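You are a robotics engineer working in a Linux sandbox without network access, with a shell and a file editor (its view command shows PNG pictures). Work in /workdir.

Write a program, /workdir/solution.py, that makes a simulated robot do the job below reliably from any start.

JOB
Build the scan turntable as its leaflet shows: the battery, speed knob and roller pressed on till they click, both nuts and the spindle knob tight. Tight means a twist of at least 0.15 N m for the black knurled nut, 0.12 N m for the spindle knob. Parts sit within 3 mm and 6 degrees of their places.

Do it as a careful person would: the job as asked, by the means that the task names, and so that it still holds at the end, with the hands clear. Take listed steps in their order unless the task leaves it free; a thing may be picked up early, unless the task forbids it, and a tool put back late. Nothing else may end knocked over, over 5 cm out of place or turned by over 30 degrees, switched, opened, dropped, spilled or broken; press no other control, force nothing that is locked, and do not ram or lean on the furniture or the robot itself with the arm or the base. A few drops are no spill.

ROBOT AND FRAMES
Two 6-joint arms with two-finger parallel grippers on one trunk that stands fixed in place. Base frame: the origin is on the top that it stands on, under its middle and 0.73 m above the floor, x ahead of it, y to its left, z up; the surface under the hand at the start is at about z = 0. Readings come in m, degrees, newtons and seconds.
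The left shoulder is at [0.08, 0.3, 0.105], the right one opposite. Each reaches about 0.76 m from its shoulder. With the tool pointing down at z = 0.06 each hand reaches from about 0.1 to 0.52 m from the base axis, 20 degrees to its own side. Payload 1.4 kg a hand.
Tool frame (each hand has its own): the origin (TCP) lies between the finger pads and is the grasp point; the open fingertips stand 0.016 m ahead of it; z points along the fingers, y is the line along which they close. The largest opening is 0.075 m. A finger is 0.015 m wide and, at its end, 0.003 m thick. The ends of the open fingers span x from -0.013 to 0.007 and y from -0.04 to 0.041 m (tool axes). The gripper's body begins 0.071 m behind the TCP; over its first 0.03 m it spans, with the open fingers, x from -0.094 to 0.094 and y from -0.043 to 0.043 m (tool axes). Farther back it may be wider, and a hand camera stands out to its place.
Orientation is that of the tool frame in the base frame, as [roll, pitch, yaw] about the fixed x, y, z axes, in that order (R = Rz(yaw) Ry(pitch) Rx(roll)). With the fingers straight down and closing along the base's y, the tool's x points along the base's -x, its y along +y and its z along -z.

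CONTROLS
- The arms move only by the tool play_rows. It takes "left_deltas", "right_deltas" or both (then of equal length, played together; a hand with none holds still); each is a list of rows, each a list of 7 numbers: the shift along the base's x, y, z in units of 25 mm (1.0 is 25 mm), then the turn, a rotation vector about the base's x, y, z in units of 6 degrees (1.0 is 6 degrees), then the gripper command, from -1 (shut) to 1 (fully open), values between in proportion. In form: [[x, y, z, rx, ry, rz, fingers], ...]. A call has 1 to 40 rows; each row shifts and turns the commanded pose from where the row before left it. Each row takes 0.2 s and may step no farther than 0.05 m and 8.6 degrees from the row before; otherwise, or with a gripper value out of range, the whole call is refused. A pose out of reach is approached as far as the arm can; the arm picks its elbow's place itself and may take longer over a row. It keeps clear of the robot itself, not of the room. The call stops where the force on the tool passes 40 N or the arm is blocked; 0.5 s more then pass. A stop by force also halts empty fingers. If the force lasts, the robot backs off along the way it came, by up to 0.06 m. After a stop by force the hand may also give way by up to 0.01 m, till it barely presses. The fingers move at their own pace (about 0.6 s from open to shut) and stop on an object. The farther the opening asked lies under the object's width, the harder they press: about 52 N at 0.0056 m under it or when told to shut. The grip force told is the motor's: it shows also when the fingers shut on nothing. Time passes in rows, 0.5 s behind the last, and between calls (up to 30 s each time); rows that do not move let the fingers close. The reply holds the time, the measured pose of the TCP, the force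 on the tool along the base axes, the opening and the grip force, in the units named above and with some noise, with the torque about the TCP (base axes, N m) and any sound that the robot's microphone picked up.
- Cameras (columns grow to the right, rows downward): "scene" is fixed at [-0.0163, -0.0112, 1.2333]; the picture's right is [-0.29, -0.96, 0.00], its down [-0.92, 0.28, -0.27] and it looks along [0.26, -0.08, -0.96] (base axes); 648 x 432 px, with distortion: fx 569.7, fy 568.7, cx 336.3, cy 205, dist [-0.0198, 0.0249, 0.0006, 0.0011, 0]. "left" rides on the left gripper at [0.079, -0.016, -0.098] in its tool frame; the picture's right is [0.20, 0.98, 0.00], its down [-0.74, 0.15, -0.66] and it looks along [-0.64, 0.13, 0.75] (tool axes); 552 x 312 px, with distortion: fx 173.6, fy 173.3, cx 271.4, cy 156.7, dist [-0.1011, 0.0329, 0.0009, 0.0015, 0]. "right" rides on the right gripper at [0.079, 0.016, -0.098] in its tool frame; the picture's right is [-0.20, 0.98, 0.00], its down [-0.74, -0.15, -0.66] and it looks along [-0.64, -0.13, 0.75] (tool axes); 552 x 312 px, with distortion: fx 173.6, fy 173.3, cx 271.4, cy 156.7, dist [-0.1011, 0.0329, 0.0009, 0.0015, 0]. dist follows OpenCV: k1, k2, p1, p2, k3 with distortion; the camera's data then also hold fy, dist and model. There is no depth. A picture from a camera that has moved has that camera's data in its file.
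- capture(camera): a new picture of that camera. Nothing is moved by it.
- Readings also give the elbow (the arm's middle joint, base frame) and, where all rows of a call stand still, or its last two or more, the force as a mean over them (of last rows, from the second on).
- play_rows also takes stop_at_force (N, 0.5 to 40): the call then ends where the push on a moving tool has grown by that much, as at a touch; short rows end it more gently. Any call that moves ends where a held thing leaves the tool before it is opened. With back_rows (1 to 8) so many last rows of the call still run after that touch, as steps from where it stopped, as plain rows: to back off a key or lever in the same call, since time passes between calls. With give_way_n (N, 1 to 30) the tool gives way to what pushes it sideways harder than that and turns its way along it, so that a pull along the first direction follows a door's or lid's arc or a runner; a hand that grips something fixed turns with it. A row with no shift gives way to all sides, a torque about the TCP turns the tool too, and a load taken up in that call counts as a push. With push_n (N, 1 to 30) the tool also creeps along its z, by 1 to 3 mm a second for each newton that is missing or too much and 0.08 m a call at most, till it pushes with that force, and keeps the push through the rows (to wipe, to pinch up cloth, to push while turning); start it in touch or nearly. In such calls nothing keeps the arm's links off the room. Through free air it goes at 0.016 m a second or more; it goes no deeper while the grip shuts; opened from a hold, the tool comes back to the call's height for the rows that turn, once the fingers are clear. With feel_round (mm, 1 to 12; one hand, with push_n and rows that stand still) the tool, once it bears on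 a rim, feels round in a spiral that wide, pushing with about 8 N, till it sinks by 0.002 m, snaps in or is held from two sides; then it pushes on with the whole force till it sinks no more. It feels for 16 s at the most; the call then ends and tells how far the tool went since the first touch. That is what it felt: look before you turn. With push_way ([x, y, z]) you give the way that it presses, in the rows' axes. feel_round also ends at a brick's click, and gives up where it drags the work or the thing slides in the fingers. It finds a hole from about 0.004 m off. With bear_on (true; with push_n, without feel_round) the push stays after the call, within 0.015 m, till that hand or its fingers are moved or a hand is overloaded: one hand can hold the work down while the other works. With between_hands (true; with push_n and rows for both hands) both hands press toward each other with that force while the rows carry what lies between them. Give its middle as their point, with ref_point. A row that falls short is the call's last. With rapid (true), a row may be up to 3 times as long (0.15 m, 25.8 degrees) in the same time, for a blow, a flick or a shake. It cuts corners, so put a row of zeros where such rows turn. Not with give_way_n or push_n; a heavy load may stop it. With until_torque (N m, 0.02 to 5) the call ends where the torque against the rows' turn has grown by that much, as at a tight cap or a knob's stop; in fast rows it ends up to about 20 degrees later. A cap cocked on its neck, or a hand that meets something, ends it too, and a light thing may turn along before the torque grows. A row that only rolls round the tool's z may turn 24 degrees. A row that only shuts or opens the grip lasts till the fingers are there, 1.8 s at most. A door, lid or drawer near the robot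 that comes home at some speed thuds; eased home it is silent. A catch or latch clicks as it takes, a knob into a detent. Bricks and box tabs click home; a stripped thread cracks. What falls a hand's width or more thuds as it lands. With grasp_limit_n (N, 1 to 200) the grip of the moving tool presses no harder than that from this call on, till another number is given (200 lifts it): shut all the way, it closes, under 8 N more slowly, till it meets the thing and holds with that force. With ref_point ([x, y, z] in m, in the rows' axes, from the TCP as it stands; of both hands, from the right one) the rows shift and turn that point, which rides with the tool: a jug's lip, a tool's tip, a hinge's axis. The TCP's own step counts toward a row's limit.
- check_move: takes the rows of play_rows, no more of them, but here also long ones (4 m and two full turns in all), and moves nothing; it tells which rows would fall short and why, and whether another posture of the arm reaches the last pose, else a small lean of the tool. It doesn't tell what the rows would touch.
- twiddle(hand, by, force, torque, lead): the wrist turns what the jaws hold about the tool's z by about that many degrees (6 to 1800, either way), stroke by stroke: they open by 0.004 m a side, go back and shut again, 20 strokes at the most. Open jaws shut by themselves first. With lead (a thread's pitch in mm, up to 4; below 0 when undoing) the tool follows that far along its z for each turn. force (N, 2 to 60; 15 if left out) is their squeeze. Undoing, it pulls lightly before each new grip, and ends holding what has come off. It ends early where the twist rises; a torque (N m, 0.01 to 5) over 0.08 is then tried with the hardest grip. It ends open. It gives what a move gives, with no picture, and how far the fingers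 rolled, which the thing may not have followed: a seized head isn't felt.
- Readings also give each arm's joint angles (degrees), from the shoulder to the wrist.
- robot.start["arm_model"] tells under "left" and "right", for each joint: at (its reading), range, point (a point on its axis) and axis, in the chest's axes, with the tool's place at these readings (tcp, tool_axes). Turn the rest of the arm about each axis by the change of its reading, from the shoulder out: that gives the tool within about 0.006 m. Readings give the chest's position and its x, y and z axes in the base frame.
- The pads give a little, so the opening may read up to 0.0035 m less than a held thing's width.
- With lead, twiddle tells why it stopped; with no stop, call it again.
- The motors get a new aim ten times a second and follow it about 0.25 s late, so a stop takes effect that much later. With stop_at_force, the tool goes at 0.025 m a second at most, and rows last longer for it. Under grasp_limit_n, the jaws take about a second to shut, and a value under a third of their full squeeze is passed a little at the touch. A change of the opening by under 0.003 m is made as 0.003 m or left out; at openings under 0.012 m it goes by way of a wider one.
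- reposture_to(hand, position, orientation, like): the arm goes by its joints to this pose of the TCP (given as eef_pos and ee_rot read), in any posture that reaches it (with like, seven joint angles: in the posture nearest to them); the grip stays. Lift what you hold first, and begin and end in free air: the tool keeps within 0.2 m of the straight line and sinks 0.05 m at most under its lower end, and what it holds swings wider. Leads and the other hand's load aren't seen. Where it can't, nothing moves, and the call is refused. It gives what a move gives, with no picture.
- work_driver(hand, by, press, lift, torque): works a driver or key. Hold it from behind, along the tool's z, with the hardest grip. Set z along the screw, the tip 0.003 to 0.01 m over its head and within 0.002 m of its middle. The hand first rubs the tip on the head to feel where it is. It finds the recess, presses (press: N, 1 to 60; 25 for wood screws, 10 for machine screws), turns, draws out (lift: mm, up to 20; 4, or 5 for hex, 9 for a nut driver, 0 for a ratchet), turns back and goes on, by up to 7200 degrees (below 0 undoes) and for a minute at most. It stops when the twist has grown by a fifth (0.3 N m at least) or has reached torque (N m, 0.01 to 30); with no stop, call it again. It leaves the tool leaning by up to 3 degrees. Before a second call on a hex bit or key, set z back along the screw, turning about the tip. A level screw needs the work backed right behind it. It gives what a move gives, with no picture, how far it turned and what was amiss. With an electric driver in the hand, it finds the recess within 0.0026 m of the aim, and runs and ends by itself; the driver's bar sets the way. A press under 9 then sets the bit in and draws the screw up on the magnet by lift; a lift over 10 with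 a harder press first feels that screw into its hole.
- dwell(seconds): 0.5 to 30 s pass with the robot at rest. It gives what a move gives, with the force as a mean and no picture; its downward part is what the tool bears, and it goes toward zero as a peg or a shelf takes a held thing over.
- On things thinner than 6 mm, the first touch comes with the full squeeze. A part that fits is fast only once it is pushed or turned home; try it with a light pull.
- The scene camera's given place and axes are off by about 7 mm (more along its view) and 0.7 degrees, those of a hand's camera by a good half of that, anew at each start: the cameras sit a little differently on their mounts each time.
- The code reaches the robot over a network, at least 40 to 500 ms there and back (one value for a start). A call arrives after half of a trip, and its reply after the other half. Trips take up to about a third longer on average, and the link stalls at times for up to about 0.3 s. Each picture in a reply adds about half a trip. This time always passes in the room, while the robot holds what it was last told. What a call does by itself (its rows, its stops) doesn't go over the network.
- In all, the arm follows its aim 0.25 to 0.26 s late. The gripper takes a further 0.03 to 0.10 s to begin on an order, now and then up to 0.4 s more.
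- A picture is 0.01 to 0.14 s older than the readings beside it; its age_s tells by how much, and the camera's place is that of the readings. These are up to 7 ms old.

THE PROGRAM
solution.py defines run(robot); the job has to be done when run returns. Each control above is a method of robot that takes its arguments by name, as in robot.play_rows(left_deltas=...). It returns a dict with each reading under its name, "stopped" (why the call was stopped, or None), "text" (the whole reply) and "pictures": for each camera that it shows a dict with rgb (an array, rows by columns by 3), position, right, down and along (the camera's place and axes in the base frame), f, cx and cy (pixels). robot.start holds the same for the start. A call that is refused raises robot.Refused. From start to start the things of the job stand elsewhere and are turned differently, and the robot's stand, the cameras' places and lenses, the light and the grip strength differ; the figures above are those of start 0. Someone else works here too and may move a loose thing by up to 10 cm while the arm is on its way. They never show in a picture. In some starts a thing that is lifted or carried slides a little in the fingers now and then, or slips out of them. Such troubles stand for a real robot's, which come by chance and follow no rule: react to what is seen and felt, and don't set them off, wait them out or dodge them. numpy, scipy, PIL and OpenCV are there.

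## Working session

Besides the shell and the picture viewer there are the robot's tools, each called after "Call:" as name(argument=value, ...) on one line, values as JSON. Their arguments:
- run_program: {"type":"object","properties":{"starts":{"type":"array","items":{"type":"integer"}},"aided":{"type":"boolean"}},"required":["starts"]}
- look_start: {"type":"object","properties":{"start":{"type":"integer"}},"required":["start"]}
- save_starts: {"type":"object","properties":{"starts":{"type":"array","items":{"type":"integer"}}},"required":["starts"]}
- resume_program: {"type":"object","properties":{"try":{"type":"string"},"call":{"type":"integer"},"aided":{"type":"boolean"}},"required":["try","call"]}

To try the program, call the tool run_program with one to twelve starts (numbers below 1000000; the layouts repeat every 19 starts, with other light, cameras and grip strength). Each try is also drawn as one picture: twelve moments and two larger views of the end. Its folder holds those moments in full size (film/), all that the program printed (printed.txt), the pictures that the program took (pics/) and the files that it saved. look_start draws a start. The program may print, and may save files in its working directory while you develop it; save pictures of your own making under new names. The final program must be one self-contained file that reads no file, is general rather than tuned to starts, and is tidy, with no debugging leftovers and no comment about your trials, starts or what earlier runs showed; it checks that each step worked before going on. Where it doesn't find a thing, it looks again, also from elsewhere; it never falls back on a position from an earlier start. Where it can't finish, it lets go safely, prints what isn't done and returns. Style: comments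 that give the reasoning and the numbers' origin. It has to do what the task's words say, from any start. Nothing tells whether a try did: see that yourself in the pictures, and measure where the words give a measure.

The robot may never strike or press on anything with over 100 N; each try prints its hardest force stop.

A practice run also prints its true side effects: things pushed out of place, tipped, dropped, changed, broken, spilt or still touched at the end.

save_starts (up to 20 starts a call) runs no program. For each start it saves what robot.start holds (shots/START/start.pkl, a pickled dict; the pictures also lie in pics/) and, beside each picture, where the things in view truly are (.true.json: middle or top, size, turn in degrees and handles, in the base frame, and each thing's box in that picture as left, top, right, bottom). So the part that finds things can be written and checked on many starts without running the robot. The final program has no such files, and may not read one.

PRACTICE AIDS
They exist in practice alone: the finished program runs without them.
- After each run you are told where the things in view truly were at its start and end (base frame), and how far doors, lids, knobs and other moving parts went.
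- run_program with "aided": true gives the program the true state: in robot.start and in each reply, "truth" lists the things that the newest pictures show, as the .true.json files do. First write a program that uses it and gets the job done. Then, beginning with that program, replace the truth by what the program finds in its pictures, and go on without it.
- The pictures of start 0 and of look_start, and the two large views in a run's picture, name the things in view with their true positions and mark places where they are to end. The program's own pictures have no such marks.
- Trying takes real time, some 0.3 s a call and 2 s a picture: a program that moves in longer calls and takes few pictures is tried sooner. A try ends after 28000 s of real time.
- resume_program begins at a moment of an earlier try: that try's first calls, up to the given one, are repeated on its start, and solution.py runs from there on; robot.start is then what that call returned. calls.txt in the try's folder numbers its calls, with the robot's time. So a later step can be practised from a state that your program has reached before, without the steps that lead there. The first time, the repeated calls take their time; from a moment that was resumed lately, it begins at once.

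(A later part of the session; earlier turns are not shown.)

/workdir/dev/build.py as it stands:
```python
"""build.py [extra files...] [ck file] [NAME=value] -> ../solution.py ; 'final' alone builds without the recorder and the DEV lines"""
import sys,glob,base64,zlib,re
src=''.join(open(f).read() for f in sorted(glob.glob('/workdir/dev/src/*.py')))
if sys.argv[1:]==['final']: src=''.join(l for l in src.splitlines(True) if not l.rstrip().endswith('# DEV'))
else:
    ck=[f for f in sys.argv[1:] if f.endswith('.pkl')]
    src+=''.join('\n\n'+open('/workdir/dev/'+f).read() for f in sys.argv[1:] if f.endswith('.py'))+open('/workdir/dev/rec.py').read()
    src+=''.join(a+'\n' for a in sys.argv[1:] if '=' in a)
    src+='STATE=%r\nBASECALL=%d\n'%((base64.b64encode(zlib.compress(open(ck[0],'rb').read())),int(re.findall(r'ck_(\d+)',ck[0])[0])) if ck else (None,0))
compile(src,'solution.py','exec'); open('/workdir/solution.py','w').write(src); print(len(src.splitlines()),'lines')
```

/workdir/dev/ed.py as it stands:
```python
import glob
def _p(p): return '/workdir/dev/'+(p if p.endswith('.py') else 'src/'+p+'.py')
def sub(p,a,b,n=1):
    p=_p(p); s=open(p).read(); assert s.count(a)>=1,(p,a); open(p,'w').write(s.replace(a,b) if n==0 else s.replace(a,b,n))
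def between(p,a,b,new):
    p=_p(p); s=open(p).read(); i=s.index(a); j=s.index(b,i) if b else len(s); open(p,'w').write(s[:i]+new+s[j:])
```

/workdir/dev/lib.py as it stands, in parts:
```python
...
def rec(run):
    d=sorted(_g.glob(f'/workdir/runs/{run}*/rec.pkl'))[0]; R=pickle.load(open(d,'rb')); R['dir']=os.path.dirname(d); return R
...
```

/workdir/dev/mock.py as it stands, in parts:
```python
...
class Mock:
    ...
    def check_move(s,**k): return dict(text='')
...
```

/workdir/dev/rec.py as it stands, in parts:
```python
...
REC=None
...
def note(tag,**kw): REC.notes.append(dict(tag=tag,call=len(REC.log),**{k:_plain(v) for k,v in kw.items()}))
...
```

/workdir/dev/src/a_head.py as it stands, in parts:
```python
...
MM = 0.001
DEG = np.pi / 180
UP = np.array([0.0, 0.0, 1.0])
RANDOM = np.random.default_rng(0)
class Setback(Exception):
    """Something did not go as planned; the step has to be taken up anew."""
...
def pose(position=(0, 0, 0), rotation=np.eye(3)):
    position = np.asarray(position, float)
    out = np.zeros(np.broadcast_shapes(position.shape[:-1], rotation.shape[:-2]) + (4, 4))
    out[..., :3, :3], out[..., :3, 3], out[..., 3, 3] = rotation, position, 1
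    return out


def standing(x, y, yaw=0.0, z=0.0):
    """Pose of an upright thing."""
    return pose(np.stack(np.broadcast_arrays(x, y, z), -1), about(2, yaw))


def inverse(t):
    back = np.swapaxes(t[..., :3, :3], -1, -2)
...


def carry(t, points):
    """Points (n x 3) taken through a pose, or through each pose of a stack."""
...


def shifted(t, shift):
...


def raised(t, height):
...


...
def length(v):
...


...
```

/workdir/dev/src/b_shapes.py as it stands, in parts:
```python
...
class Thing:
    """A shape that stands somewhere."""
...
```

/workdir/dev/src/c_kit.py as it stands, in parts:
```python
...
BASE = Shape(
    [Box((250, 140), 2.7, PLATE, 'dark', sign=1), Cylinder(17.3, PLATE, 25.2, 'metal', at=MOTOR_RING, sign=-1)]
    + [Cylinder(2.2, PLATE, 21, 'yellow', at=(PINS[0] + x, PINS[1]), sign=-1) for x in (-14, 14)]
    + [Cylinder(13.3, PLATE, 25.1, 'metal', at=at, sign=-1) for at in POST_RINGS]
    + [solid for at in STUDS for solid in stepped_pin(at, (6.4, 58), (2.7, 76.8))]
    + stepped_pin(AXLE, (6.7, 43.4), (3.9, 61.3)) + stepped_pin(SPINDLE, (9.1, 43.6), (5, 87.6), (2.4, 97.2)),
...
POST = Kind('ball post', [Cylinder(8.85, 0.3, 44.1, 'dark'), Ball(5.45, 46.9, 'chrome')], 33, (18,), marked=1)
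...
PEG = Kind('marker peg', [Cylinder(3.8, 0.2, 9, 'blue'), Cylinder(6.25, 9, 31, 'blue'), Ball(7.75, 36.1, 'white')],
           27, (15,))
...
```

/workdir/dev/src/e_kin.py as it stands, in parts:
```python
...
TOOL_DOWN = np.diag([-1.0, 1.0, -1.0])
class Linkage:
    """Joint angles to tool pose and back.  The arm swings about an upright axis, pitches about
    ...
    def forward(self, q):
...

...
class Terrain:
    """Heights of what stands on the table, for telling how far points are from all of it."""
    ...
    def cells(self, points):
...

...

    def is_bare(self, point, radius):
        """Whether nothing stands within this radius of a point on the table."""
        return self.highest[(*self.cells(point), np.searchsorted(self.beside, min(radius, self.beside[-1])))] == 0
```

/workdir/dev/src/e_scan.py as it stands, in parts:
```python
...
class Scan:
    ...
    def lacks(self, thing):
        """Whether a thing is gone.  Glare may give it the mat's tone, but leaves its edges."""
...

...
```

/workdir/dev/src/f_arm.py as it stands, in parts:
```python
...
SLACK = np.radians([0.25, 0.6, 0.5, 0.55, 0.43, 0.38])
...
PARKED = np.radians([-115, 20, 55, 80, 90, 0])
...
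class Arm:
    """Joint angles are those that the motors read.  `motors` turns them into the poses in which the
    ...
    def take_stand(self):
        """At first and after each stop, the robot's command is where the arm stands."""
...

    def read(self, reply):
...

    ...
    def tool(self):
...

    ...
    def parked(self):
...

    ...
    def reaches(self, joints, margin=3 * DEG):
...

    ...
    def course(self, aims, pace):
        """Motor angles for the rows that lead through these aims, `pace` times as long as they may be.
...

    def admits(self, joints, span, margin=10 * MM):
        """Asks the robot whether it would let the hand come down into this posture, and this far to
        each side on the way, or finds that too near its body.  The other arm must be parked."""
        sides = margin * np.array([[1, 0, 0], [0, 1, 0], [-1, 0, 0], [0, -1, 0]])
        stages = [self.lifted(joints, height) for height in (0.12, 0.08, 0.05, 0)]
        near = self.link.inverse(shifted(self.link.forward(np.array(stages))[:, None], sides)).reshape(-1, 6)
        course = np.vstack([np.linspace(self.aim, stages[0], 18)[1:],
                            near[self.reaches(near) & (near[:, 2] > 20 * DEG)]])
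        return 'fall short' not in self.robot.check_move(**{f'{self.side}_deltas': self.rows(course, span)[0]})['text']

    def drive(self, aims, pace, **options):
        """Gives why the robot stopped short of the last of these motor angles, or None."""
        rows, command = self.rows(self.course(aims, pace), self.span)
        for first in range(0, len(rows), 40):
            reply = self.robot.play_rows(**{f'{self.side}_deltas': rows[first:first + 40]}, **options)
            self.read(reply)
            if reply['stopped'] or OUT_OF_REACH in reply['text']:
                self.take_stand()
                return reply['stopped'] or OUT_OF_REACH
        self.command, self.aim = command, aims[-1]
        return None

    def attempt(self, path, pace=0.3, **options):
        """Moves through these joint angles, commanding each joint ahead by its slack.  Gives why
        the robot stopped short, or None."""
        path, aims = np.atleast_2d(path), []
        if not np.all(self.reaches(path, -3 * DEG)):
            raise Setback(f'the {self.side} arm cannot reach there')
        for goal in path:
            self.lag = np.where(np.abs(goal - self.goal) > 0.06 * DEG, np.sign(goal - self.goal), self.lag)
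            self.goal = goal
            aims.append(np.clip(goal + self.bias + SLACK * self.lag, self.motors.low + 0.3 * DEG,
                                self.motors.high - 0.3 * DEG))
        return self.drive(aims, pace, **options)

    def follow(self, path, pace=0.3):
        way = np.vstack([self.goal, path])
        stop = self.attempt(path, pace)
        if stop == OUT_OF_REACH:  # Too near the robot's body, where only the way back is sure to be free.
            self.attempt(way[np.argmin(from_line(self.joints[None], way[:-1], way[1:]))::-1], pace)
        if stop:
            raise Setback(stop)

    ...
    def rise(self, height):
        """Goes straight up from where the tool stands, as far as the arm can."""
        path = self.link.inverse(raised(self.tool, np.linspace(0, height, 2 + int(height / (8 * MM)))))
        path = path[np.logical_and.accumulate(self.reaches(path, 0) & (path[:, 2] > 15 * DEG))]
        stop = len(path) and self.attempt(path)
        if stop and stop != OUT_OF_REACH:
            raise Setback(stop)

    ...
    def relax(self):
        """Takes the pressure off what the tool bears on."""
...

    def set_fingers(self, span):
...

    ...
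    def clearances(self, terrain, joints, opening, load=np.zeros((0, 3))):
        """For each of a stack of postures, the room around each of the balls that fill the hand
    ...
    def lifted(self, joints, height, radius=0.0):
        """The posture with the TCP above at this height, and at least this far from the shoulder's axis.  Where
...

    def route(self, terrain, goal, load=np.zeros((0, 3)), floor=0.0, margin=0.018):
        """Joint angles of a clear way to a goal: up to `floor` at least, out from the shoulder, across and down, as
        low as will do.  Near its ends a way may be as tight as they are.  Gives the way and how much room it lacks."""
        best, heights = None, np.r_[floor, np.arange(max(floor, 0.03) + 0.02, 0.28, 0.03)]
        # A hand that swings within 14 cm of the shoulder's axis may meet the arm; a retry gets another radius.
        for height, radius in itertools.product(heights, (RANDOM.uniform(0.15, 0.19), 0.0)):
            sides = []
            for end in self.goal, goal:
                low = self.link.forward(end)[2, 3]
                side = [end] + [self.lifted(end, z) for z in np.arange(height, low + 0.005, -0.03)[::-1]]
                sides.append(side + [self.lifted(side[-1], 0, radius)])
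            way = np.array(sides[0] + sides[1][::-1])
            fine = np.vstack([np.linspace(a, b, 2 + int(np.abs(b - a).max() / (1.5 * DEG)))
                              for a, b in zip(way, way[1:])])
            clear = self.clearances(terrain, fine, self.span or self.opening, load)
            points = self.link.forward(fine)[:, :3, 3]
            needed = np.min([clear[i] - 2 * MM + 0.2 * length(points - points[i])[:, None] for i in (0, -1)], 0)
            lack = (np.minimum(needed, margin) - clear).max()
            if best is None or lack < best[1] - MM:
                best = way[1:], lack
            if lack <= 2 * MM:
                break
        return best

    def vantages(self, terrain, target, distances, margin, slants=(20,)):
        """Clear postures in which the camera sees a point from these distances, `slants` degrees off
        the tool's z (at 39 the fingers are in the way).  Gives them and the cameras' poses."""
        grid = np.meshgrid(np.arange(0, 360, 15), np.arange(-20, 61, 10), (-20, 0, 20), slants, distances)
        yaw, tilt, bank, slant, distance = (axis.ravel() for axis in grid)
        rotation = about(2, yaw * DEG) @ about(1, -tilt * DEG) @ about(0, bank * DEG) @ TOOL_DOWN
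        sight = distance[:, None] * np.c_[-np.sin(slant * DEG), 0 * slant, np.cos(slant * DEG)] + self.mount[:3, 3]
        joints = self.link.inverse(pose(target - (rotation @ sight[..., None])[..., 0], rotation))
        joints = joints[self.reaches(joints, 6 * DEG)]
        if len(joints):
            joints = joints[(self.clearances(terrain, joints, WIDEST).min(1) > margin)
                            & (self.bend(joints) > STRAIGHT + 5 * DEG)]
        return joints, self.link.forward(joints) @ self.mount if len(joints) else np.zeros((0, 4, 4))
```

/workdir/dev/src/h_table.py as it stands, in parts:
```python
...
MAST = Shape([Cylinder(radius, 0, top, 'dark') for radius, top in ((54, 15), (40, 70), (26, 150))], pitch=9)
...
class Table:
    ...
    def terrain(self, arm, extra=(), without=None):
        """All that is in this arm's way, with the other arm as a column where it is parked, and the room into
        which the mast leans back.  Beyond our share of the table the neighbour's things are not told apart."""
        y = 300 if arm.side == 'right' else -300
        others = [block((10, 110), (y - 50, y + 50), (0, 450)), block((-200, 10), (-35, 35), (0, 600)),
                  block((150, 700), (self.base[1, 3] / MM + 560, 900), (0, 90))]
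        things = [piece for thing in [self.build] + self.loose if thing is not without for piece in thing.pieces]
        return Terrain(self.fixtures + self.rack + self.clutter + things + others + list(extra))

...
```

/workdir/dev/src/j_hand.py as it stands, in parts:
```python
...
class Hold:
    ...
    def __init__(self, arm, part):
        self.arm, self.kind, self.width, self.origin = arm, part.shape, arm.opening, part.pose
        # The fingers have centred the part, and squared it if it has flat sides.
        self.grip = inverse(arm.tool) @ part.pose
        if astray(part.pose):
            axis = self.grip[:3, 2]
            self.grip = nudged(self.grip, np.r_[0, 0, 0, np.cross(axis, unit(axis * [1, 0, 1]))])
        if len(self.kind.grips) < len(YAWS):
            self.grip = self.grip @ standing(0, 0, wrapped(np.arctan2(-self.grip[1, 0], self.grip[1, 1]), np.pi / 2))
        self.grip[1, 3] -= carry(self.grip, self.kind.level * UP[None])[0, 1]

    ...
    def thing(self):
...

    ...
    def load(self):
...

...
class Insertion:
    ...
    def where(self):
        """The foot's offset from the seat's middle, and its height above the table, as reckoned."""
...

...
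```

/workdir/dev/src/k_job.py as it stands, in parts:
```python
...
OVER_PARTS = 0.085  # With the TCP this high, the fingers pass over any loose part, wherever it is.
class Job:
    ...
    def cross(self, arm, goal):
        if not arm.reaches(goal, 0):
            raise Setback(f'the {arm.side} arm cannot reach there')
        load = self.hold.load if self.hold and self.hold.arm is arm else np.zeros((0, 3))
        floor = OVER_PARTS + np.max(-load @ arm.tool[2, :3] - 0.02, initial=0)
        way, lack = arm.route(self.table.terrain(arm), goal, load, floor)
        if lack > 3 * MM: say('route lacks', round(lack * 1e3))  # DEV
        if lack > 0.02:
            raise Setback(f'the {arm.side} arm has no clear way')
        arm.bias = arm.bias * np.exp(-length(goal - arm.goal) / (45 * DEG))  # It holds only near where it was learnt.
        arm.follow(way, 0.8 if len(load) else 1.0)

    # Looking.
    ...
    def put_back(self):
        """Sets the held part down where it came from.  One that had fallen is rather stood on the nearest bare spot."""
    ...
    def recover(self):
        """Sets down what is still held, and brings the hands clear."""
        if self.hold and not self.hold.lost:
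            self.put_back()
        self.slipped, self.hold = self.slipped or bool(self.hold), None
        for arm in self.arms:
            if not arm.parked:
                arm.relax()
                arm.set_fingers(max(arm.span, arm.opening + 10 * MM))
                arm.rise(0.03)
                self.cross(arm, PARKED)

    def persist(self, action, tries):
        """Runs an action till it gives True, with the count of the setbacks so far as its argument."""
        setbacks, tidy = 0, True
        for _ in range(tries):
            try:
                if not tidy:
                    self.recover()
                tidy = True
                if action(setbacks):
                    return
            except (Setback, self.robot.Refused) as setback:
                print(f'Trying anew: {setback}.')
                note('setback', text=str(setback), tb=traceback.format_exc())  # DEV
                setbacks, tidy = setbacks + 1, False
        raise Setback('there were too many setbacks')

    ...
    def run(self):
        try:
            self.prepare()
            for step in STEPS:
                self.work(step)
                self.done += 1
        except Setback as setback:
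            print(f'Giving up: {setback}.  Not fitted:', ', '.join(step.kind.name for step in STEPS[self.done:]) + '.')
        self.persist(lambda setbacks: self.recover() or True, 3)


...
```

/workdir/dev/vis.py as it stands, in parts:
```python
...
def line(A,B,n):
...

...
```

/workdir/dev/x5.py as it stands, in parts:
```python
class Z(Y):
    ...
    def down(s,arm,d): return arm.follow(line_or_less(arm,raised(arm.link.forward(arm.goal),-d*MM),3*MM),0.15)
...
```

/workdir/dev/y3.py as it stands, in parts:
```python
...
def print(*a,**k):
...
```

```bash
cd /workdir; cp solution.py dev/final_051.py; cat > solution.py <<'EOF'
import numpy as np, pickle
def run(robot):
    s=robot.start
    print(list(s.keys())); print(s['text'][:2500])
    p=np.array(s['right_eef_pos']); out=np.r_[p[:2]-[0.08,-0.3],0]; out/=np.linalg.norm(out); side=np.cross([0,0,1],out); up=np.array([0,0,1.])
    g=-1
    shown=0
    for name,d in dict(out=out,inn=-out,up=up,down=-up,left=side,right=-side,outup=out+up,outdown=out-up,out2up=2*out+up).items():
        d=d/np.linalg.norm(d); line=[]
        for L in (0.004,0.01,0.03,0.06):
            n=max(1,int(round(L/0.01)))
            t=robot.check_move(right_deltas=[[*map(float,d*L/n/0.025),0,0,0,g]]*n)['text']
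            line.append('SHORT' if 'fall short' in t else 'ok')
            if 'fall short' in t and shown<3: shown+=1; print(name,L,t[:700])
        print(name,line)
EOF
```

```text
(no output)
```

Call:
resume_program(try="051_start422", call=401)

```text
start 422: the program ran to its end; ended at 848 s after 36 calls; force stops 0; side effects: tt post1 is still touched; picture: runs/052_start422/film.png
truly, at the start (base frame, m): turntable base middle [0.407, -0.045, 0.048], turned -90.0 degrees; speed controller middle [0.297, 0.291, 0.016], turned 103.0 degrees; can motor middle [0.305, -0.152, 0.02], turned -147.0 degrees; idler wheel middle [0.535, 0.243, 0.006], turned -38.0 degrees; drum wheel middle [0.377, 0.129, 0.011], turned 12.0 degrees; ball post middle [0.472, -0.354, 0.026], turned 89.0 degrees; ball post middle [0.13, -0.345, 0.026], turned 121.0 degrees; ball post middle [0.139, -0.302, 0.026], turned 163.0 degrees; motor bridge middle [0.15, 0.05, 0.005], turned -70.0 degrees; scan platter middle [0.586, -0.337, 0.011], turned 91.0 degrees; marker peg middle [0.265, -0.075, 0.022], turned -26.0 degrees; marker peg middle [0.466, -0.394, 0.022], turned 132.0 degrees; marker peg middle [0.252, 0.057, 0.022], turned 55.0 degrees; battery pack middle [0.438, 0.292, 0.01], turned -19.0 degrees; speed knob middle [0.463, 0.136, 0.008], turned 121.0 degrees; drive roller middle [0.227, 0.197, 0.007], turned 142.0 degrees
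truly, at the end (base frame, m): turntable base middle [0.407, -0.045, 0.048], turned -90.0 degrees; speed controller middle [0.374, 0.043, 0.03], turned 90.0 degrees; can motor middle [0.407, -0.016, 0.034], turned -102.0 degrees; idler wheel middle [0.407, -0.046, 0.05], turned -37.0 degrees; drum wheel middle [0.407, -0.097, 0.055], turned 10.0 degrees; ball post middle [0.407, -0.145, 0.04], turned 134.0 degrees; ball post middle [0.131, -0.352, 0.082], turned 121.0 degrees; ball post middle [0.449, -0.073, 0.04], turned -17.0 degrees; motor bridge middle [0.15, 0.05, 0.005], turned -70.0 degrees; scan platter middle [0.586, -0.337, 0.011], turned 91.0 degrees; marker peg middle [0.265, -0.075, 0.022], turned -26.0 degrees; marker peg middle [0.466, -0.394, 0.022], turned 132.0 degrees; marker peg middle [0.252, 0.057, 0.022], turned 55.0 degrees; battery pack middle [0.445, 0.043, 0.024], turned -90.0 degrees; speed knob middle [0.374, 0.043, 0.043], turned 121.0 degrees; drive roller middle [0.407, -0.016, 0.05], turned -128.0 degrees
['stopped', 'text', 'time_s', 'left_eef_pos', 'left_ee_rot', 'left_wrist_force', 'left_ft_torque', 'left_opening', 'left_grip_force', 'left_joint angles', 'left_elbow', 'right_eef_pos', 'right_ee_rot', 'right_wrist_force', 'right_ft_torque', 'right_opening', 'right_grip_force', 'right_joint angles', 'right_elbow', 'right hand out of reach, approached as far as the arm can', "right joints allow a turn about the tool's z of", 'chest position', 'chest axes', 'pictures', 'arm_model']
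time_s: 835.7
left_eef_pos: [-0.1057, 0.6515, 0.2391]
left_ee_rot: [179.8, 24.5, -64.5]
left_wrist_force: [1.0, 0.8, 0.2]
left_ft_torque: [0.0, 0.01, -0.04]
left_opening: 0.0545
left_grip_force: 0.1
left_joint angles: [-115.1, 19.5, 0.0, 55.4, 80.6, 90.4, 0.3]
left_elbow: [0.0139, 0.3979, 0.3541]
right_eef_pos: [0.1292, -0.3457, 0.1007]
right_ee_rot: [-178.6, -21.1, 120.9]
right_wrist_force: [0.9, 2.2, -0.9]
right_ft_torque: [-0.02, -0.01, -0.01]
right_opening: 0.0165
right_grip_force: 50.5
right_joint angles: [-46.2, -13.1, 0.0, 129.0, 85.0, 86.8, 12.0]
right_elbow: [0.0318, -0.2709, 0.3622]
right hand out of reach, approached as far as the arm can: row 4 (row 4: the arm would meet the robot's body; short by 0.005 m and 3.0 degrees)
right joints allow a turn about the tool's z of: [0.0, -10.0]
chest position: [0.0002, -0.0002, 0.1049]
chest axes: [[1.0, 0.0, 0.0], [0.0, 1.0, 0.0], [0.0, 0.0, 1.0]]
out ['ok', 'ok', 'ok', 'ok']
inn 0.004 right hand would fall short: row 1 (row 1: the arm would meet the robot's body; short by 0.004 m and 0.0 degrees; no clear posture reaches the last pose from here; it does with the tool turned by [-28.0, 6.0, 8.0] degrees about the base axes)
inn 0.01 right hand would fall short: row 1 (row 1: the arm would meet the robot's body; short by 0.01 m and 0.0 degrees; no clear posture reaches the last pose from here)
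inn 0.03 right hand would fall short: row 1, 2, 3 (row 1: the arm would meet the robot's body; short by 0.01 m and 0.0 degrees; no clear posture reaches the last pose from here)
inn ['SHORT', 'SHORT', 'SHORT', 'SHORT']
up ['SHORT', 'SHORT', 'SHORT', 'SHORT']
down ['ok', 'ok', 'ok', 'ok']
left ['ok', 'ok', 'ok', 'ok']
right ['SHORT', 'SHORT', 'SHORT', 'SHORT']
outup ['ok', 'ok', 'SHORT', 'SHORT']
outdown ['ok', 'ok', 'ok', 'ok']
out2up ['ok', 'ok', 'ok', 'SHORT']
```

```bash
cd /workdir/dev; cp final_051.py ../solution.py; cat > /tmp/x.py <<'EOF'
from ed import *
between('f_arm','    def admits(self','    def drive(self','''    def allows(self, course, span):
        """Asks the robot whether it would go through these motor angles, or finds that too near its body."""
        rows = self.rows(course[:40], span)[0]
        return 'fall short' not in self.robot.check_move(**{f'{self.side}_deltas': rows})['text']

    def admits(self, joints, span, margin=10 * MM):
        """Whether the robot would let the hand come down into this posture, and this far to each side
        on the way.  The other arm must be parked."""
        sides = margin * np.array([[1, 0, 0], [0, 1, 0], [-1, 0, 0], [0, -1, 0]])
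        stages = [self.lifted(joints, height) for height in (0.12, 0.08, 0.05, 0)]
        near = self.link.inverse(shifted(self.link.forward(np.array(stages))[:, None], sides)).reshape(-1, 6)
        return self.allows(np.vstack([np.linspace(self.aim, stages[0], 18)[1:],
                                      near[self.reaches(near) & (near[:, 2] > 20 * DEG)]]), span)

''')
between('f_arm','    def attempt(self','    def follow(self','''    def lead(self, path):
        """Takes up these goals in turn; gives the motor angles for them, with each joint ahead by its slack."""
        aims = []
        for goal in path:
            self.lag = np.where(np.abs(goal - self.goal) > 0.06 * DEG, np.sign(goal - self.goal), self.lag)
            self.goal = goal
            aims.append(np.clip(goal + self.bias + SLACK * self.lag, self.motors.low + 0.3 * DEG,
                                self.motors.high - 0.3 * DEG))
        return aims

    def attempt(self, path, pace=0.3, **options):
        """Moves through these joint angles.  Gives why the robot stopped short, or None."""
        path = np.atleast_2d(path)
        if not np.all(self.reaches(path, -3 * DEG)):
            raise Setback(f'the {self.side} arm cannot reach there')
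        return self.drive(self.lead(path), pace, **options)

''')
between('f_arm','    def route(self','    def vantages(self','''    def arch(self, goal, height, radius, early):
        """A way to a goal: up to this height, out to this radius from the shoulder's axis, across, and down
        likewise.  It turns outward so much `early`, that is below that height."""
        sides = []
        for end in self.goal, goal:
            levels = np.arange(height, self.link.forward(end)[2, 3] + 0.005, -0.03)[::-1]
            side = [end] + [self.lifted(end, z, radius * (z > height - early)) for z in levels]
            sides.append(side + [self.lifted(side[-1], 0, radius)])
        return np.array(sides[0] + sides[1][::-1])

    def lack(self, terrain, way, load):
        """How much a way lacks of 18 mm of room all round.  Near its ends it may be as tight as they are."""
        fine = np.vstack([np.linspace(a, b, 2 + int(np.abs(b - a).max() / (1.5 * DEG))) for a, b in zip(way, way[1:])])
        clear = self.clearances(terrain, fine, self.span or self.opening, load)
        points = self.link.forward(fine)[:, :3, 3]
        needed = np.min([clear[i] - 2 * MM + 0.2 * length(points - points[i])[:, None] for i in (0, -1)], 0)
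        return (np.minimum(needed, 18 * MM) - clear).max()

    def bars(self, way):
        """Whether the robot would halt on a way.  A hand within 0.2 m of the shoulder's axis may meet its own arm."""
        near = length(self.link.forward(way)[:, :2, 3] - self.link.points[0, :2]).min() < 0.2
        return near and not self.allows(self.course(copy.copy(self).lead(way[1:]), 1.5), self.span)

    def route(self, terrain, goal, load, floor):
        """Joint angles of a clear way to a goal, at `floor` at least and as low as will do, and how much room it
        lacks.  Where the robot bars the hand from going straight up so far, the way turns outward earlier."""
        least, heights = np.inf, np.r_[floor, np.arange(max(floor, 0.03) + 0.02, 0.28, 0.03)]
        for early in 0, 0.01, 0.04, 0.07, 0.1:
            # A retry gets another radius.
            for height, radius in itertools.product(heights, (RANDOM.uniform(0.15, 0.19), 0.23 * (early > 0))):
                way = self.arch(goal, height, radius, early)
                lack = self.lack(terrain, way, load)
                if lack < least - MM and (cost := lack + 0.02 * self.bars(way)) < least - MM:
                    least, best = cost, (way[1:], lack)
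                if least <= 2 * MM:
                    break
            if least == best[1]:  # The best way is not barred.
                break
        note('route', early=early, least=least, lack=best[1])  # DEV
        return best

''')
sub('k_job','''        way, lack = arm.route(self.table.terrain(arm), goal, load, floor)
''','''        arm.bias = arm.bias * np.exp(-length(goal - arm.goal) / (45 * DEG))  # It holds only near where it was learnt.
        way, lack = arm.route(self.table.terrain(arm), goal, load, floor)
''')
sub('k_job','''            raise Setback(f'the {arm.side} arm has no clear way')
        arm.bias = arm.bias * np.exp(-length(goal - arm.goal) / (45 * DEG))  # It holds only near where it was learnt.
''','''            raise Setback(f'the {arm.side} arm has no clear way')
''')
EOF
PYTHONPATH=. python /tmp/x.py; grep -n "route(" src/*.py *.py | head; cat mock.py; cat y1.py
```

```text
src/f_arm.py:302:    def route(self, terrain, goal, load, floor):
src/k_job.py:39:        way, lack = arm.route(self.table.terrain(arm), goal, load, floor)
aid.py:14:    way,lack=arm.route(terrain,q,arm.span,load,margin)
final_051.py:1311:    def route(self, terrain, goal, load=np.zeros((0, 3)), floor=0.0, margin=0.018):
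final_051.py:2305:        way, lack = arm.route(self.table.terrain(arm), goal, load, floor)
"""kinematic stand-in with perfect sight, to catch crashes and planning gaps before a real run"""
import os; os.environ['OMP_NUM_THREADS']='1'; os.environ['OPENBLAS_NUM_THREADS']='1'
import sys,pickle,json,glob,numpy as np
sys.path.insert(0,'/workdir'); import importlib; S=importlib.import_module('solution')
class F:
    def __init__(s,view,shape,guess,doubt,*a,**k): s.pose,s.doubt,s.match,s.count=guess,doubt,.9,100
S.platter_fit=lambda v,s,g,o:F(v,s,g,None); S.Fit=S.search_fit=F; S.Calibration.learn=lambda s,v:True; S.checkpoint=lambda o:0
def _stock(s,view):
    s.overview=type('O',(),dict(is_bare=lambda *a:True))()
    if not hasattr(s,'once'): s.once=1; s.loose=[S.Sighting(S.TNAME[t['name']],S.standing(*t['centre'][:2],np.radians(t['yaw']))) for t in M.truth if t['name'] in S.TNAME]
def _exam(s,view,c):
    for t in s.loose: t.worth,t.doubt=1.5,np.eye(6)
S.Table.leads=lambda *a:[]; S.Table.blind_spots=lambda s:[]; S.Table.take_stock=_stock; S.Table.examine=_exam; S.find_base=lambda *a:[S.standing(*b['centre'][:2],np.radians(b['yaw'])) for b in M.truth if 'base' in b['name']][0]
S.Table.chart=lambda s,v:setattr(s,'fixtures',S.MAST.pieces+S.find_leaflets(v,s.base))
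G=dict(w=0,ins=None,turn=0)
def wrap(cls,name,before):
    f=getattr(cls,name)
    def g(s,*a,**k): before(s,*a); return f(s,*a,**k)
    setattr(cls,name,g)
def on_pick(s,move):
    G.update(w=move.width-.002,ins=None,turn=0); M.truth[:]=[t for t in M.truth if np.hypot(*(np.array(t['centre'][:2])-move.part.pose[:2,3]))>.01]
wrap(S.Job,'pick',on_pick); wrap(S.Insertion,'run',lambda s,*a:G.update(ins=s,n=0)); wrap(S.Insertion,'peck',lambda s,*a:G.update(n=G['n']+1)); wrap(S.Job,'let_go',lambda s:G.update(ins=None)); wrap(S.Job,'tighten',lambda s:G.update(ins=None))
class Mock:
    Refused=ValueError
    def __init__(s,st):
        s.start=pickle.load(open(f'/workdir/shots/{st}/start.pkl','rb')); s.truth=[]
        for f in sorted(glob.glob(f'/workdir/shots/{st}/pics/*.true.json'))[::-1]: s.truth+=[t for t in json.load(open(f))['things'] if not any(t['centre']==u['centre'] for u in s.truth)]
        b=[t for t in s.truth if 'base' in t['name']][0]; s.r=dict(s.start); s.start['truth']=[]
        for n,k in S.TNAME.items():   # the lists are cut at 16: put what is missing on free spots
            for _ in range(sum(st.kind is k for st in S.STEPS)-sum(t['name']==n for t in s.truth)):
                p=max(([x,y] for x in np.arange(.15,.45,.03) for y in np.arange(-.5,.2,.03)),key=lambda p:min(np.hypot(p[0]-t['centre'][0],p[1]-t['centre'][1])-max(t['size'][:2])*.6 for t in s.truth))
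                s.truth.append(dict(name=n,centre=p+[0],yaw=0,tilt=0,foot_top_z=[0,.02],size=[.02]*3))
        s.k={d:S.Arm(s,d) for d in('left','right')}; s.T={d:a.tool for d,a in s.k.items()}
    def play_rows(s,**kw):
        s.r['heard']=None; s.r['stopped']=None
        for d in s.T:
            if d+'_deltas' not in kw: continue
            for row in kw[d+'_deltas']:
                st=np.array(row[:6])*np.repeat([.025,6*S.DEG],3); assert S.length(st[:3])<=.05 and S.length(st[3:])<=8.6*S.DEG,row
                s.T[d]=S.nudged(s.T[d],st); s.r[d+'_opening']=max(G['w'],(row[6]+1)/2*.075)
                if row[6]==-1 and 'until_torque' in kw:
                    G['turn']-=st[5]
                    if G['turn']>38: s.r['stopped']='torque grew'; break
            T=s.T[d]; I=G['ins']; f=0
            if I:
                floor=I.step.rim if G['n']<3 else I.step.rim-.003 if I.step.finish=='screw' and not G['turn'] else I.step.seat
                pen=max(0,floor-(T@I.hold.grip)[2,3]); T=S.raised(T,pen); f=pen*600
                if f>16: s.r['heard']='snap'
            s.r[d+'_wrist_force']=[0,0,f]; s.r[d+'_ft_torque']=[0,0,.05+.5*(G['turn']>38 and 'until_torque' not in kw)]
            if s.r['stopped']: s.T[d]=T
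            s.r[d+'_eef_pos']=T[:3,3]; s.r[d+'_ee_rot']=S.Rotation.from_matrix(T[:3,:3]).as_euler('xyz',degrees=True); s.r[d+'_joint angles']=np.insert(np.degrees(s.k[d].motors.inverse(T)),2,0); s.__dict__.setdefault('M',{})[d]=T
        return dict(s.r,pictures={})
    def check_move(s,**k): return dict(text='')
    def capture(s,camera):
        p=dict(s.start['pictures'][camera])
        if camera!='scene':
            C=s.M[camera]@s.k[camera].told_mount; p.update(position=C[:3,3],right=C[:3,0],down=C[:3,1],along=C[:3,2])
        return dict(pictures={camera:p},truth=s.truth)
if __name__=='__main__':
    os.chdir('/tmp'); S.SLACK=S.SLACK*0
    for st in sys.argv[1:]: print('== start',st); M=Mock(int(st)); S.run(M)
TNAME={'speed controller':CONTROLLER,'battery pack':BATTERY,'can motor':MOTOR,'speed knob':SPEED_KNOB,'drive roller':ROLLER,'idler wheel':IDLER,'drum wheel':DRUM,'ball post':POST,'motor bridge':BRIDGE,'black knurled nut':NUT,'scan platter':PLATTER,'spindle knob':SPINDLE_KNOB,'marker peg':PEG}
class DevJob(Job):
    """checkpoints, and a line of print for each step"""
    def work(s,step):
        checkpoint(s); n=len(REC.notes); c=len(REC.log)
        try: s.persist(lambda setbacks: s.advance(step, setbacks), TRIES)
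        finally: print(summary(step,REC.notes[n:],len(REC.log)-c,c+BASECALL),end='; ')
    def run(s):
        if not STATE: s.prepare()
        try:
            for step in STEPS[s.done:LAST]: s.work(step); s.done+=1
        except Setback: print('GAVE UP'); return
        checkpoint(s); s.overlook()
def summary(step,N,calls,c):
    g=lambda t:[n for n in N if n['tag']==t]; o='%d %s %s p%d'%(c,step.kind.name[-4:],''.join(n['arm'][0] for n in g('move')),sum(n['depth']<step.rim for n in g('peck')))
    if g('sink') and g('sink')[-1]['rocks']: o+=' r%d'%g('sink')[-1]['rocks']
    if g('stroke'): o+=' s%d T%.2f'%(len(g('stroke')),g('stroke')[-1]['T'])
    if g('square'): o+=' q'+','.join('%.1f'%np.degrees(i['off']) for i in g('square'))
    if g('inspect'): o+=' m'+','.join('%.0f'%(i['match']*100) for i in g('inspect'))
    return o
LAST=99; TRIES=4; RESYNC=0
def run(robot):
    s=restore() if STATE else DevJob(robot); s.robot=robot
    for a in s.arms: a.robot=robot
    if RESYNC:
        for a in s.arms:
            a.read(robot.start); a.take_stand(); P=a.motors.forward(a.joints)
            a.read(robot.reposture_to(hand=a.side,position=P[:3,3].tolist(),orientation=Rotation.from_matrix(P[:3,:3]).as_euler('xyz',degrees=True).tolist(),like=np.insert(np.degrees(a.joints),2,0).tolist())); a.take_stand(); a.command=P
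    s.run()
```

```bash
cd /workdir/dev; cat > /tmp/x.py <<'EOF'
from ed import *
sub('f_arm','''        """Goes straight up from where the tool stands, as far as the arm can."""
        path = self.link.inverse(raised(self.tool, np.linspace(0, height, 2 + int(height / (8 * MM)))))
''','''        """Goes straight up (or down) from where the tool stands, as far as the arm can."""
        path = self.link.inverse(raised(self.tool, np.linspace(0, height, 2 + int(abs(height) / (8 * MM)))))
''')
sub('e_kin','''    def is_bare(self, point, radius):''','''    def drop(self, points):
        """How far a thing with these points can sink straight down."""
        return max(0.0, (points[:, 2] - self.highest[(*self.cells(points).T, 0)]).min())

    def is_bare(self, point, radius):''')
sub('h_table','''        y = 300 if arm.side == 'right' else -300
''','''        if self.base is None:
            return Terrain(self.fixtures)
        y = 300 if arm.side == 'right' else -300
''')
sub('j_hand','''        self.arm, self.kind, self.width, self.origin = arm, part.shape, arm.opening, part.pose
''','''        self.arm, self.kind, self.width, self.origin = arm, part.shape, arm.opening, part.pose
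        self.returns = 0  # How often the hand has set out to put it back.
''')
sub('k_job','''        if self.hold and not self.hold.lost:
            self.put_back()
        self.slipped, self.hold = self.slipped or bool(self.hold), None
''','''        if self.hold and not self.hold.lost and self.hold.returns < 3:
            self.hold.returns += 1
            self.put_back()
        if hold := self.hold:
            self.hold, self.slipped = None, True
            if not hold.lost:  # The hand gets nowhere with it, and can only lower it onto what is beneath.
                hold.arm.rise(-self.table.terrain(hold.arm).drop(np.vstack(hold.thing.pieces)))
''')
sub('k_job','''        """Runs an action till it gives True, with the count of the setbacks so far as its argument."""
''','''        """Runs an action till it gives True, with the count of the setbacks so far as its argument.  A picture
        that shows next to nothing may leave a reckoning without data; that is a setback like any other."""
''')
sub('k_job','except (Setback, self.robot.Refused) as setback:','except (Setback, self.robot.Refused, ValueError, IndexError, cv2.error) as setback:')
sub('k_job','''        self.persist(lambda setbacks: self.recover() or True, 3)
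''','''        try:
            self.persist(lambda setbacks: self.recover() or True, 6)
        except Setback:
            print('The arms could not be parked.')
''')
EOF
PYTHONPATH=. python /tmp/x.py; python wrap.py; cat > y10.py <<'EOF'
def run(robot):
    # stuck beside the right shoulder with a post in hand: does the route get out, back in, and out again?
    arm=Arm.__new__(Arm); arm.robot,arm.side=robot,'right'
    arm.link=arm.motors=Linkage(robot.start['arm_model']['right'],np.array(robot.start['chest position'])); arm.sounds=''; arm.read(robot.start)
    arm.mount=arm.told_mount=pose([0.079,0.016,-0.098]); arm.take_stand(); arm.bias=np.zeros(6); arm.span=0
    P=arm.motors.forward(arm.joints)
    grip=inverse(P)@standing(0.131,-0.352,0,0.056); load=carry(grip,POST.hull)
    ter=Terrain(MAST.pieces+Thing(BASE,standing(.407,-.045,-np.pi/2)).pieces+Thing(PEG,standing(.265,-.075)).pieces+Thing(PEG,standing(.466,-.394)).pieces+Thing(POST,standing(.19,-.33)).pieces*0)
    def go(goal):
        floor=OVER_PARTS+np.max(-load@arm.tool[2,:3]-0.02,initial=0); c=len(REC.log)
        way,lack=arm.route(ter,goal,load,floor); n=REC.notes[-1]
        print('floor %.3f early %.2f least %.3f lack %.3f checks %d'%(floor,n['early'],n['least'],lack,len(REC.log)-c)); print((arm.link.forward(way)[:,:3,3]*1000).round().astype(int).tolist())
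        try: arm.follow(way,0.8); print('ok',arm.tool[:3,3]*1000)
        except Setback as e: print('STOP',e,arm.tool[:3,3]*1000)
    low=arm.link.inverse(raised(P,-0.04))
    arm.rise(-0.04); print(arm.tool[:3,3]*1000)
    for _ in range(2):
        go(PARKED); go(low)
    go(arm.link.inverse(standing(.33,-.15,0,.16)@pose(0*UP,TOOL_DOWN)))
    go(low)
    print('drop',ter.drop(carry(arm.tool,load))); arm.rise(-ter.drop(carry(arm.tool,load))); arm.relax(); arm.set_fingers(arm.opening+0.01); arm.rise(0.03); load=np.zeros((0,3)); go(PARKED)
EOF
python build.py y1.py TRIES=12; python mock.py 4 2>&1 | tail -5;  python build.py y10.py
```

```text
2799 lines
== start 4
54 ller l p2 m90; 81 tery l p3; 106 otor r p2 m90; 130 knob l p2; 155 ller l p2; 182 dler l p2 m90; 206 drum r p2 m90; 232 post r p2 m90; 256 post r p2 m90; [293 0] route lacks 5
280 post r p2 m90; [317 0] route lacks 5
306 idge r p2 m90; 330 nut r p3 s18 T0.55; 457 nut r p3 s20 T0.55; [607 0] route lacks 11
596 tter r p2 m90; 621 knob r p3 s18 T0.55; 750  peg r p2 q0.0 m90; 778  peg r p2 q0.0 m90; 807  peg r p2 q0.0 m90; wall 15 calls 837 sim 0
2790 lines
```

Call:
resume_program(try="051_start422", call=401, aided=true)

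```text
start 422: the program ran to its end; ended at 880 s after 21 calls; force stops 0; side effects: none; picture: runs/053_start422/film.png
truly, at the start (base frame, m): turntable base middle [0.407, -0.045, 0.048], turned -90.0 degrees; speed controller middle [0.297, 0.291, 0.016], turned 103.0 degrees; can motor middle [0.305, -0.152, 0.02], turned -147.0 degrees; idler wheel middle [0.535, 0.243, 0.006], turned -38.0 degrees; drum wheel middle [0.377, 0.129, 0.011], turned 12.0 degrees; ball post middle [0.472, -0.354, 0.026], turned 89.0 degrees; ball post middle [0.13, -0.345, 0.026], turned 121.0 degrees; ball post middle [0.139, -0.302, 0.026], turned 163.0 degrees; motor bridge middle [0.15, 0.05, 0.005], turned -70.0 degrees; scan platter middle [0.586, -0.337, 0.011], turned 91.0 degrees; marker peg middle [0.265, -0.075, 0.022], turned -26.0 degrees; marker peg middle [0.466, -0.394, 0.022], turned 132.0 degrees; marker peg middle [0.252, 0.057, 0.022], turned 55.0 degrees; battery pack middle [0.438, 0.292, 0.01], turned -19.0 degrees; speed knob middle [0.463, 0.136, 0.008], turned 121.0 degrees; drive roller middle [0.227, 0.197, 0.007], turned 142.0 degrees
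truly, at the end (base frame, m): turntable base middle [0.407, -0.045, 0.048], turned -90.0 degrees; speed controller middle [0.374, 0.043, 0.03], turned 90.0 degrees; can motor middle [0.407, -0.016, 0.034], turned -102.0 degrees; idler wheel middle [0.407, -0.046, 0.05], turned -37.0 degrees; drum wheel middle [0.407, -0.097, 0.055], turned 10.0 degrees; ball post middle [0.407, -0.145, 0.04], turned 134.0 degrees; ball post middle [0.145, -0.365, 0.026], turned 122.0 degrees; ball post middle [0.449, -0.073, 0.04], turned -17.0 degrees; motor bridge middle [0.15, 0.05, 0.005], turned -70.0 degrees; scan platter middle [0.586, -0.337, 0.011], turned 91.0 degrees; marker peg middle [0.265, -0.075, 0.022], turned -26.0 degrees; marker peg middle [0.466, -0.394, 0.022], turned 132.0 degrees; marker peg middle [0.252, 0.057, 0.022], turned 55.0 degrees; battery pack middle [0.445, 0.043, 0.024], turned -90.0 degrees; speed knob middle [0.374, 0.043, 0.043], turned 121.0 degrees; drive roller middle [0.407, -0.016, 0.05], turned -128.0 degrees
[ 129.3 -347.1   63.8]
floor 0.109 early 0.00 least 0.005 lack 0.005 checks 1
[[129, -346, 79], [129, -346, 109], [207, -397, 109], [-106, -656, 238], [-106, -656, 238]]
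STOP out of reach [ 128.8 -346.9   63.8]
floor 0.109 early 0.00 least 0.005 lack 0.005 checks 2
[[129, -346, 79], [129, -346, 109], [129, -346, 109], [129, -346, 109], [129, -346, 109], [129, -346, 79], [129, -346, 61]]
ok [ 129.8 -345.9   63.6]
floor 0.110 early 0.00 least 0.005 lack 0.005 checks 1
[[129, -346, 80], [129, -346, 110], [187, -384, 110], [-106, -656, 238], [-106, -656, 238]]
ok [-109.3 -660.1  238.4]
floor 0.097 early 0.00 least 0.005 lack 0.005 checks 1
[[-106, -656, 238], [186, -383, 97], [129, -346, 97], [129, -346, 67], [129, -346, 61]]
ok [ 132.3 -348.5   63. ]
floor 0.109 early 0.00 least 0.005 lack 0.005 checks 1
[[129, -346, 79], [129, -346, 109], [213, -401, 109], [330, -150, 160], [330, -150, 160]]
ok [ 330.8 -150.5  161.7]
floor 0.107 early 0.00 least 0.006 lack 0.006 checks 1
[[330, -150, 160], [216, -403, 107], [129, -346, 107], [129, -346, 77], [129, -346, 61]]
ok [ 133.1 -349.    63.2]
drop 0.018715583866658295
floor 0.085 early 0.00 least -0.001 lack -0.001 checks 1
[[139, -355, 85], [203, -400, 85], [-106, -656, 238], [-106, -656, 238]]
ok [-102.1 -658.8  240.1]
wall 21 calls 21 sim 880
```

```bash
cd /workdir/dev; cat > t127.py <<'EOF'
from lib import *
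R=rec('053')
for i,(name,kw,reply,t) in enumerate(R['log'][:12]):
    rows=np.array(kw['right_deltas'])
    print(i+1,name,len(rows), reply['text'][:300] if name=='check_move' else (reply['right_eef_pos'],reply['right_ee_rot'],reply['right_joint angles'],[l for l in reply['text'].splitlines() if 'reach' in l]))
    if i in (1,2,3,7,8): print((rows[:7,:6]*np.repeat([25,6],3)).round(1))
EOF
python t127.py
```

```text
1 play_rows 7 ([0.1293, -0.3471, 0.0638], [-178.8, -20.9, 121.1], [-46.5, -10.5, 0.0, 135.6, 75.6, 86.8, 11.5], [])
2 check_move 14 every row is in reach
[[  1.3  -1.3  24.4  -0.8  -0.8  -0. ]
 [ -0.5   0.5  30.   -4.3  -4.2   0. ]
 [ 39.5 -27.4   2.6   0.2  -0.1  -0.1]
 [ 42.8 -24.9  -6.6   0.2  -0.1  -0.1]
 [  0.7 -44.4  10.6  -3.4  -3.1  -6.2]
 [ -9.6 -45.5  11.6  -3.9  -2.4  -6.2]
 [-20.2 -44.3  12.6  -4.2  -1.7  -6.3]]
3 play_rows 24 ([0.1287, -0.3461, 0.1075], [-179.6, -15.8, 121.2], [-46.2, -18.6, 0.0, 128.9, 85.3, 87.0, 12.1], ["right hand out of reach, approached as far as the arm can: row 3 (row 3: the arm would meet the robot's body; short by 0.006 m and 1.0 degrees)"])
[[  1.3  -1.3  24.4  -0.8  -0.8  -0. ]
 [  0.4  -0.5  15.   -2.2  -2.1   0. ]
 [ -0.9   1.   15.   -2.2  -2.1   0. ]
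 [ 19.2 -13.9   2.5   0.1  -0.   -0.1]
 [ 20.3 -13.5   0.1   0.1  -0.   -0. ]
 [ 21.1 -12.9  -2.1   0.1  -0.   -0.1]
 [ 21.7 -12.   -4.5   0.1  -0.   -0. ]]
4 play_rows 5 ([0.1288, -0.3469, 0.0638], [-179.0, -20.9, 121.4], [-46.7, -10.6, 0.0, 135.7, 75.6, 86.8, 11.1], [])
[[  1.1   0.  -15.4   2.4   1.8   0.1]
 [ -0.5   1.6 -15.4   2.4   1.8   0.1]
 [  0.1   0.   -9.4  -0.   -0.   -0. ]
 [ -0.1   0.1  -4.6  -0.   -0.   -0. ]
 [ -0.2   0.2  -4.6  -0.   -0.   -0. ]]
5 check_move 11 right hand would fall short: row 7 (row 7: the arm would meet the robot's body; short by 0.004 m and 0.0 degrees; another posture of the arm reaches the last pose)
6 check_move 9 every row is in reach
7 play_rows 11 ([0.1298, -0.3459, 0.0636], [-179.4, -20.7, 121.7], [-46.4, -10.9, 0.0, 135.9, 75.4, 86.4, 11.1], [])
8 check_move 14 every row is in reach
[[  1.3  -1.3  24.4  -0.8  -0.8  -0. ]
 [ -0.6   0.5  30.1  -4.3  -4.2  -0. ]
 [ 29.8 -20.8   0.7   0.    0.1  -0.2]
 [ 31.9 -19.3  -4.7   0.    0.1  -0.2]
 [  4.4 -43.6  11.4  -3.4  -3.   -6.2]
 [ -6.  -45.4  12.2  -3.9  -2.4  -6.2]
 [-16.8 -45.   13.1  -4.2  -1.7  -6.3]]
9 play_rows 23 ([-0.1093, -0.6601, 0.2384], [-179.9, 25.8, 65.7], [-115.2, 20.3, 0.0, 54.7, 79.2, 89.7, -0.8], [])
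[[  1.3  -1.3  24.4  -0.8  -0.8  -0. ]
 [  0.4  -0.5  15.   -2.2  -2.1  -0. ]
 [ -1.    1.   15.1  -2.2  -2.1  -0. ]
 [ 19.6 -14.    1.    0.    0.1  -0.2]
 [ 20.7 -13.4  -1.3   0.    0.1  -0.2]
 [ 21.4 -12.7  -3.7   0.    0.1  -0.2]
 [  3.8 -24.2   6.3  -1.8  -1.8  -3.5]]
10 check_move 14 every row is in reach
11 play_rows 23 ([0.1323, -0.3485, 0.063], [-179.1, -20.8, 121.3], [-46.4, -9.9, 0.0, 135.2, 75.1, 86.5, 11.6], [])
12 check_move 11 every row is in reach
```

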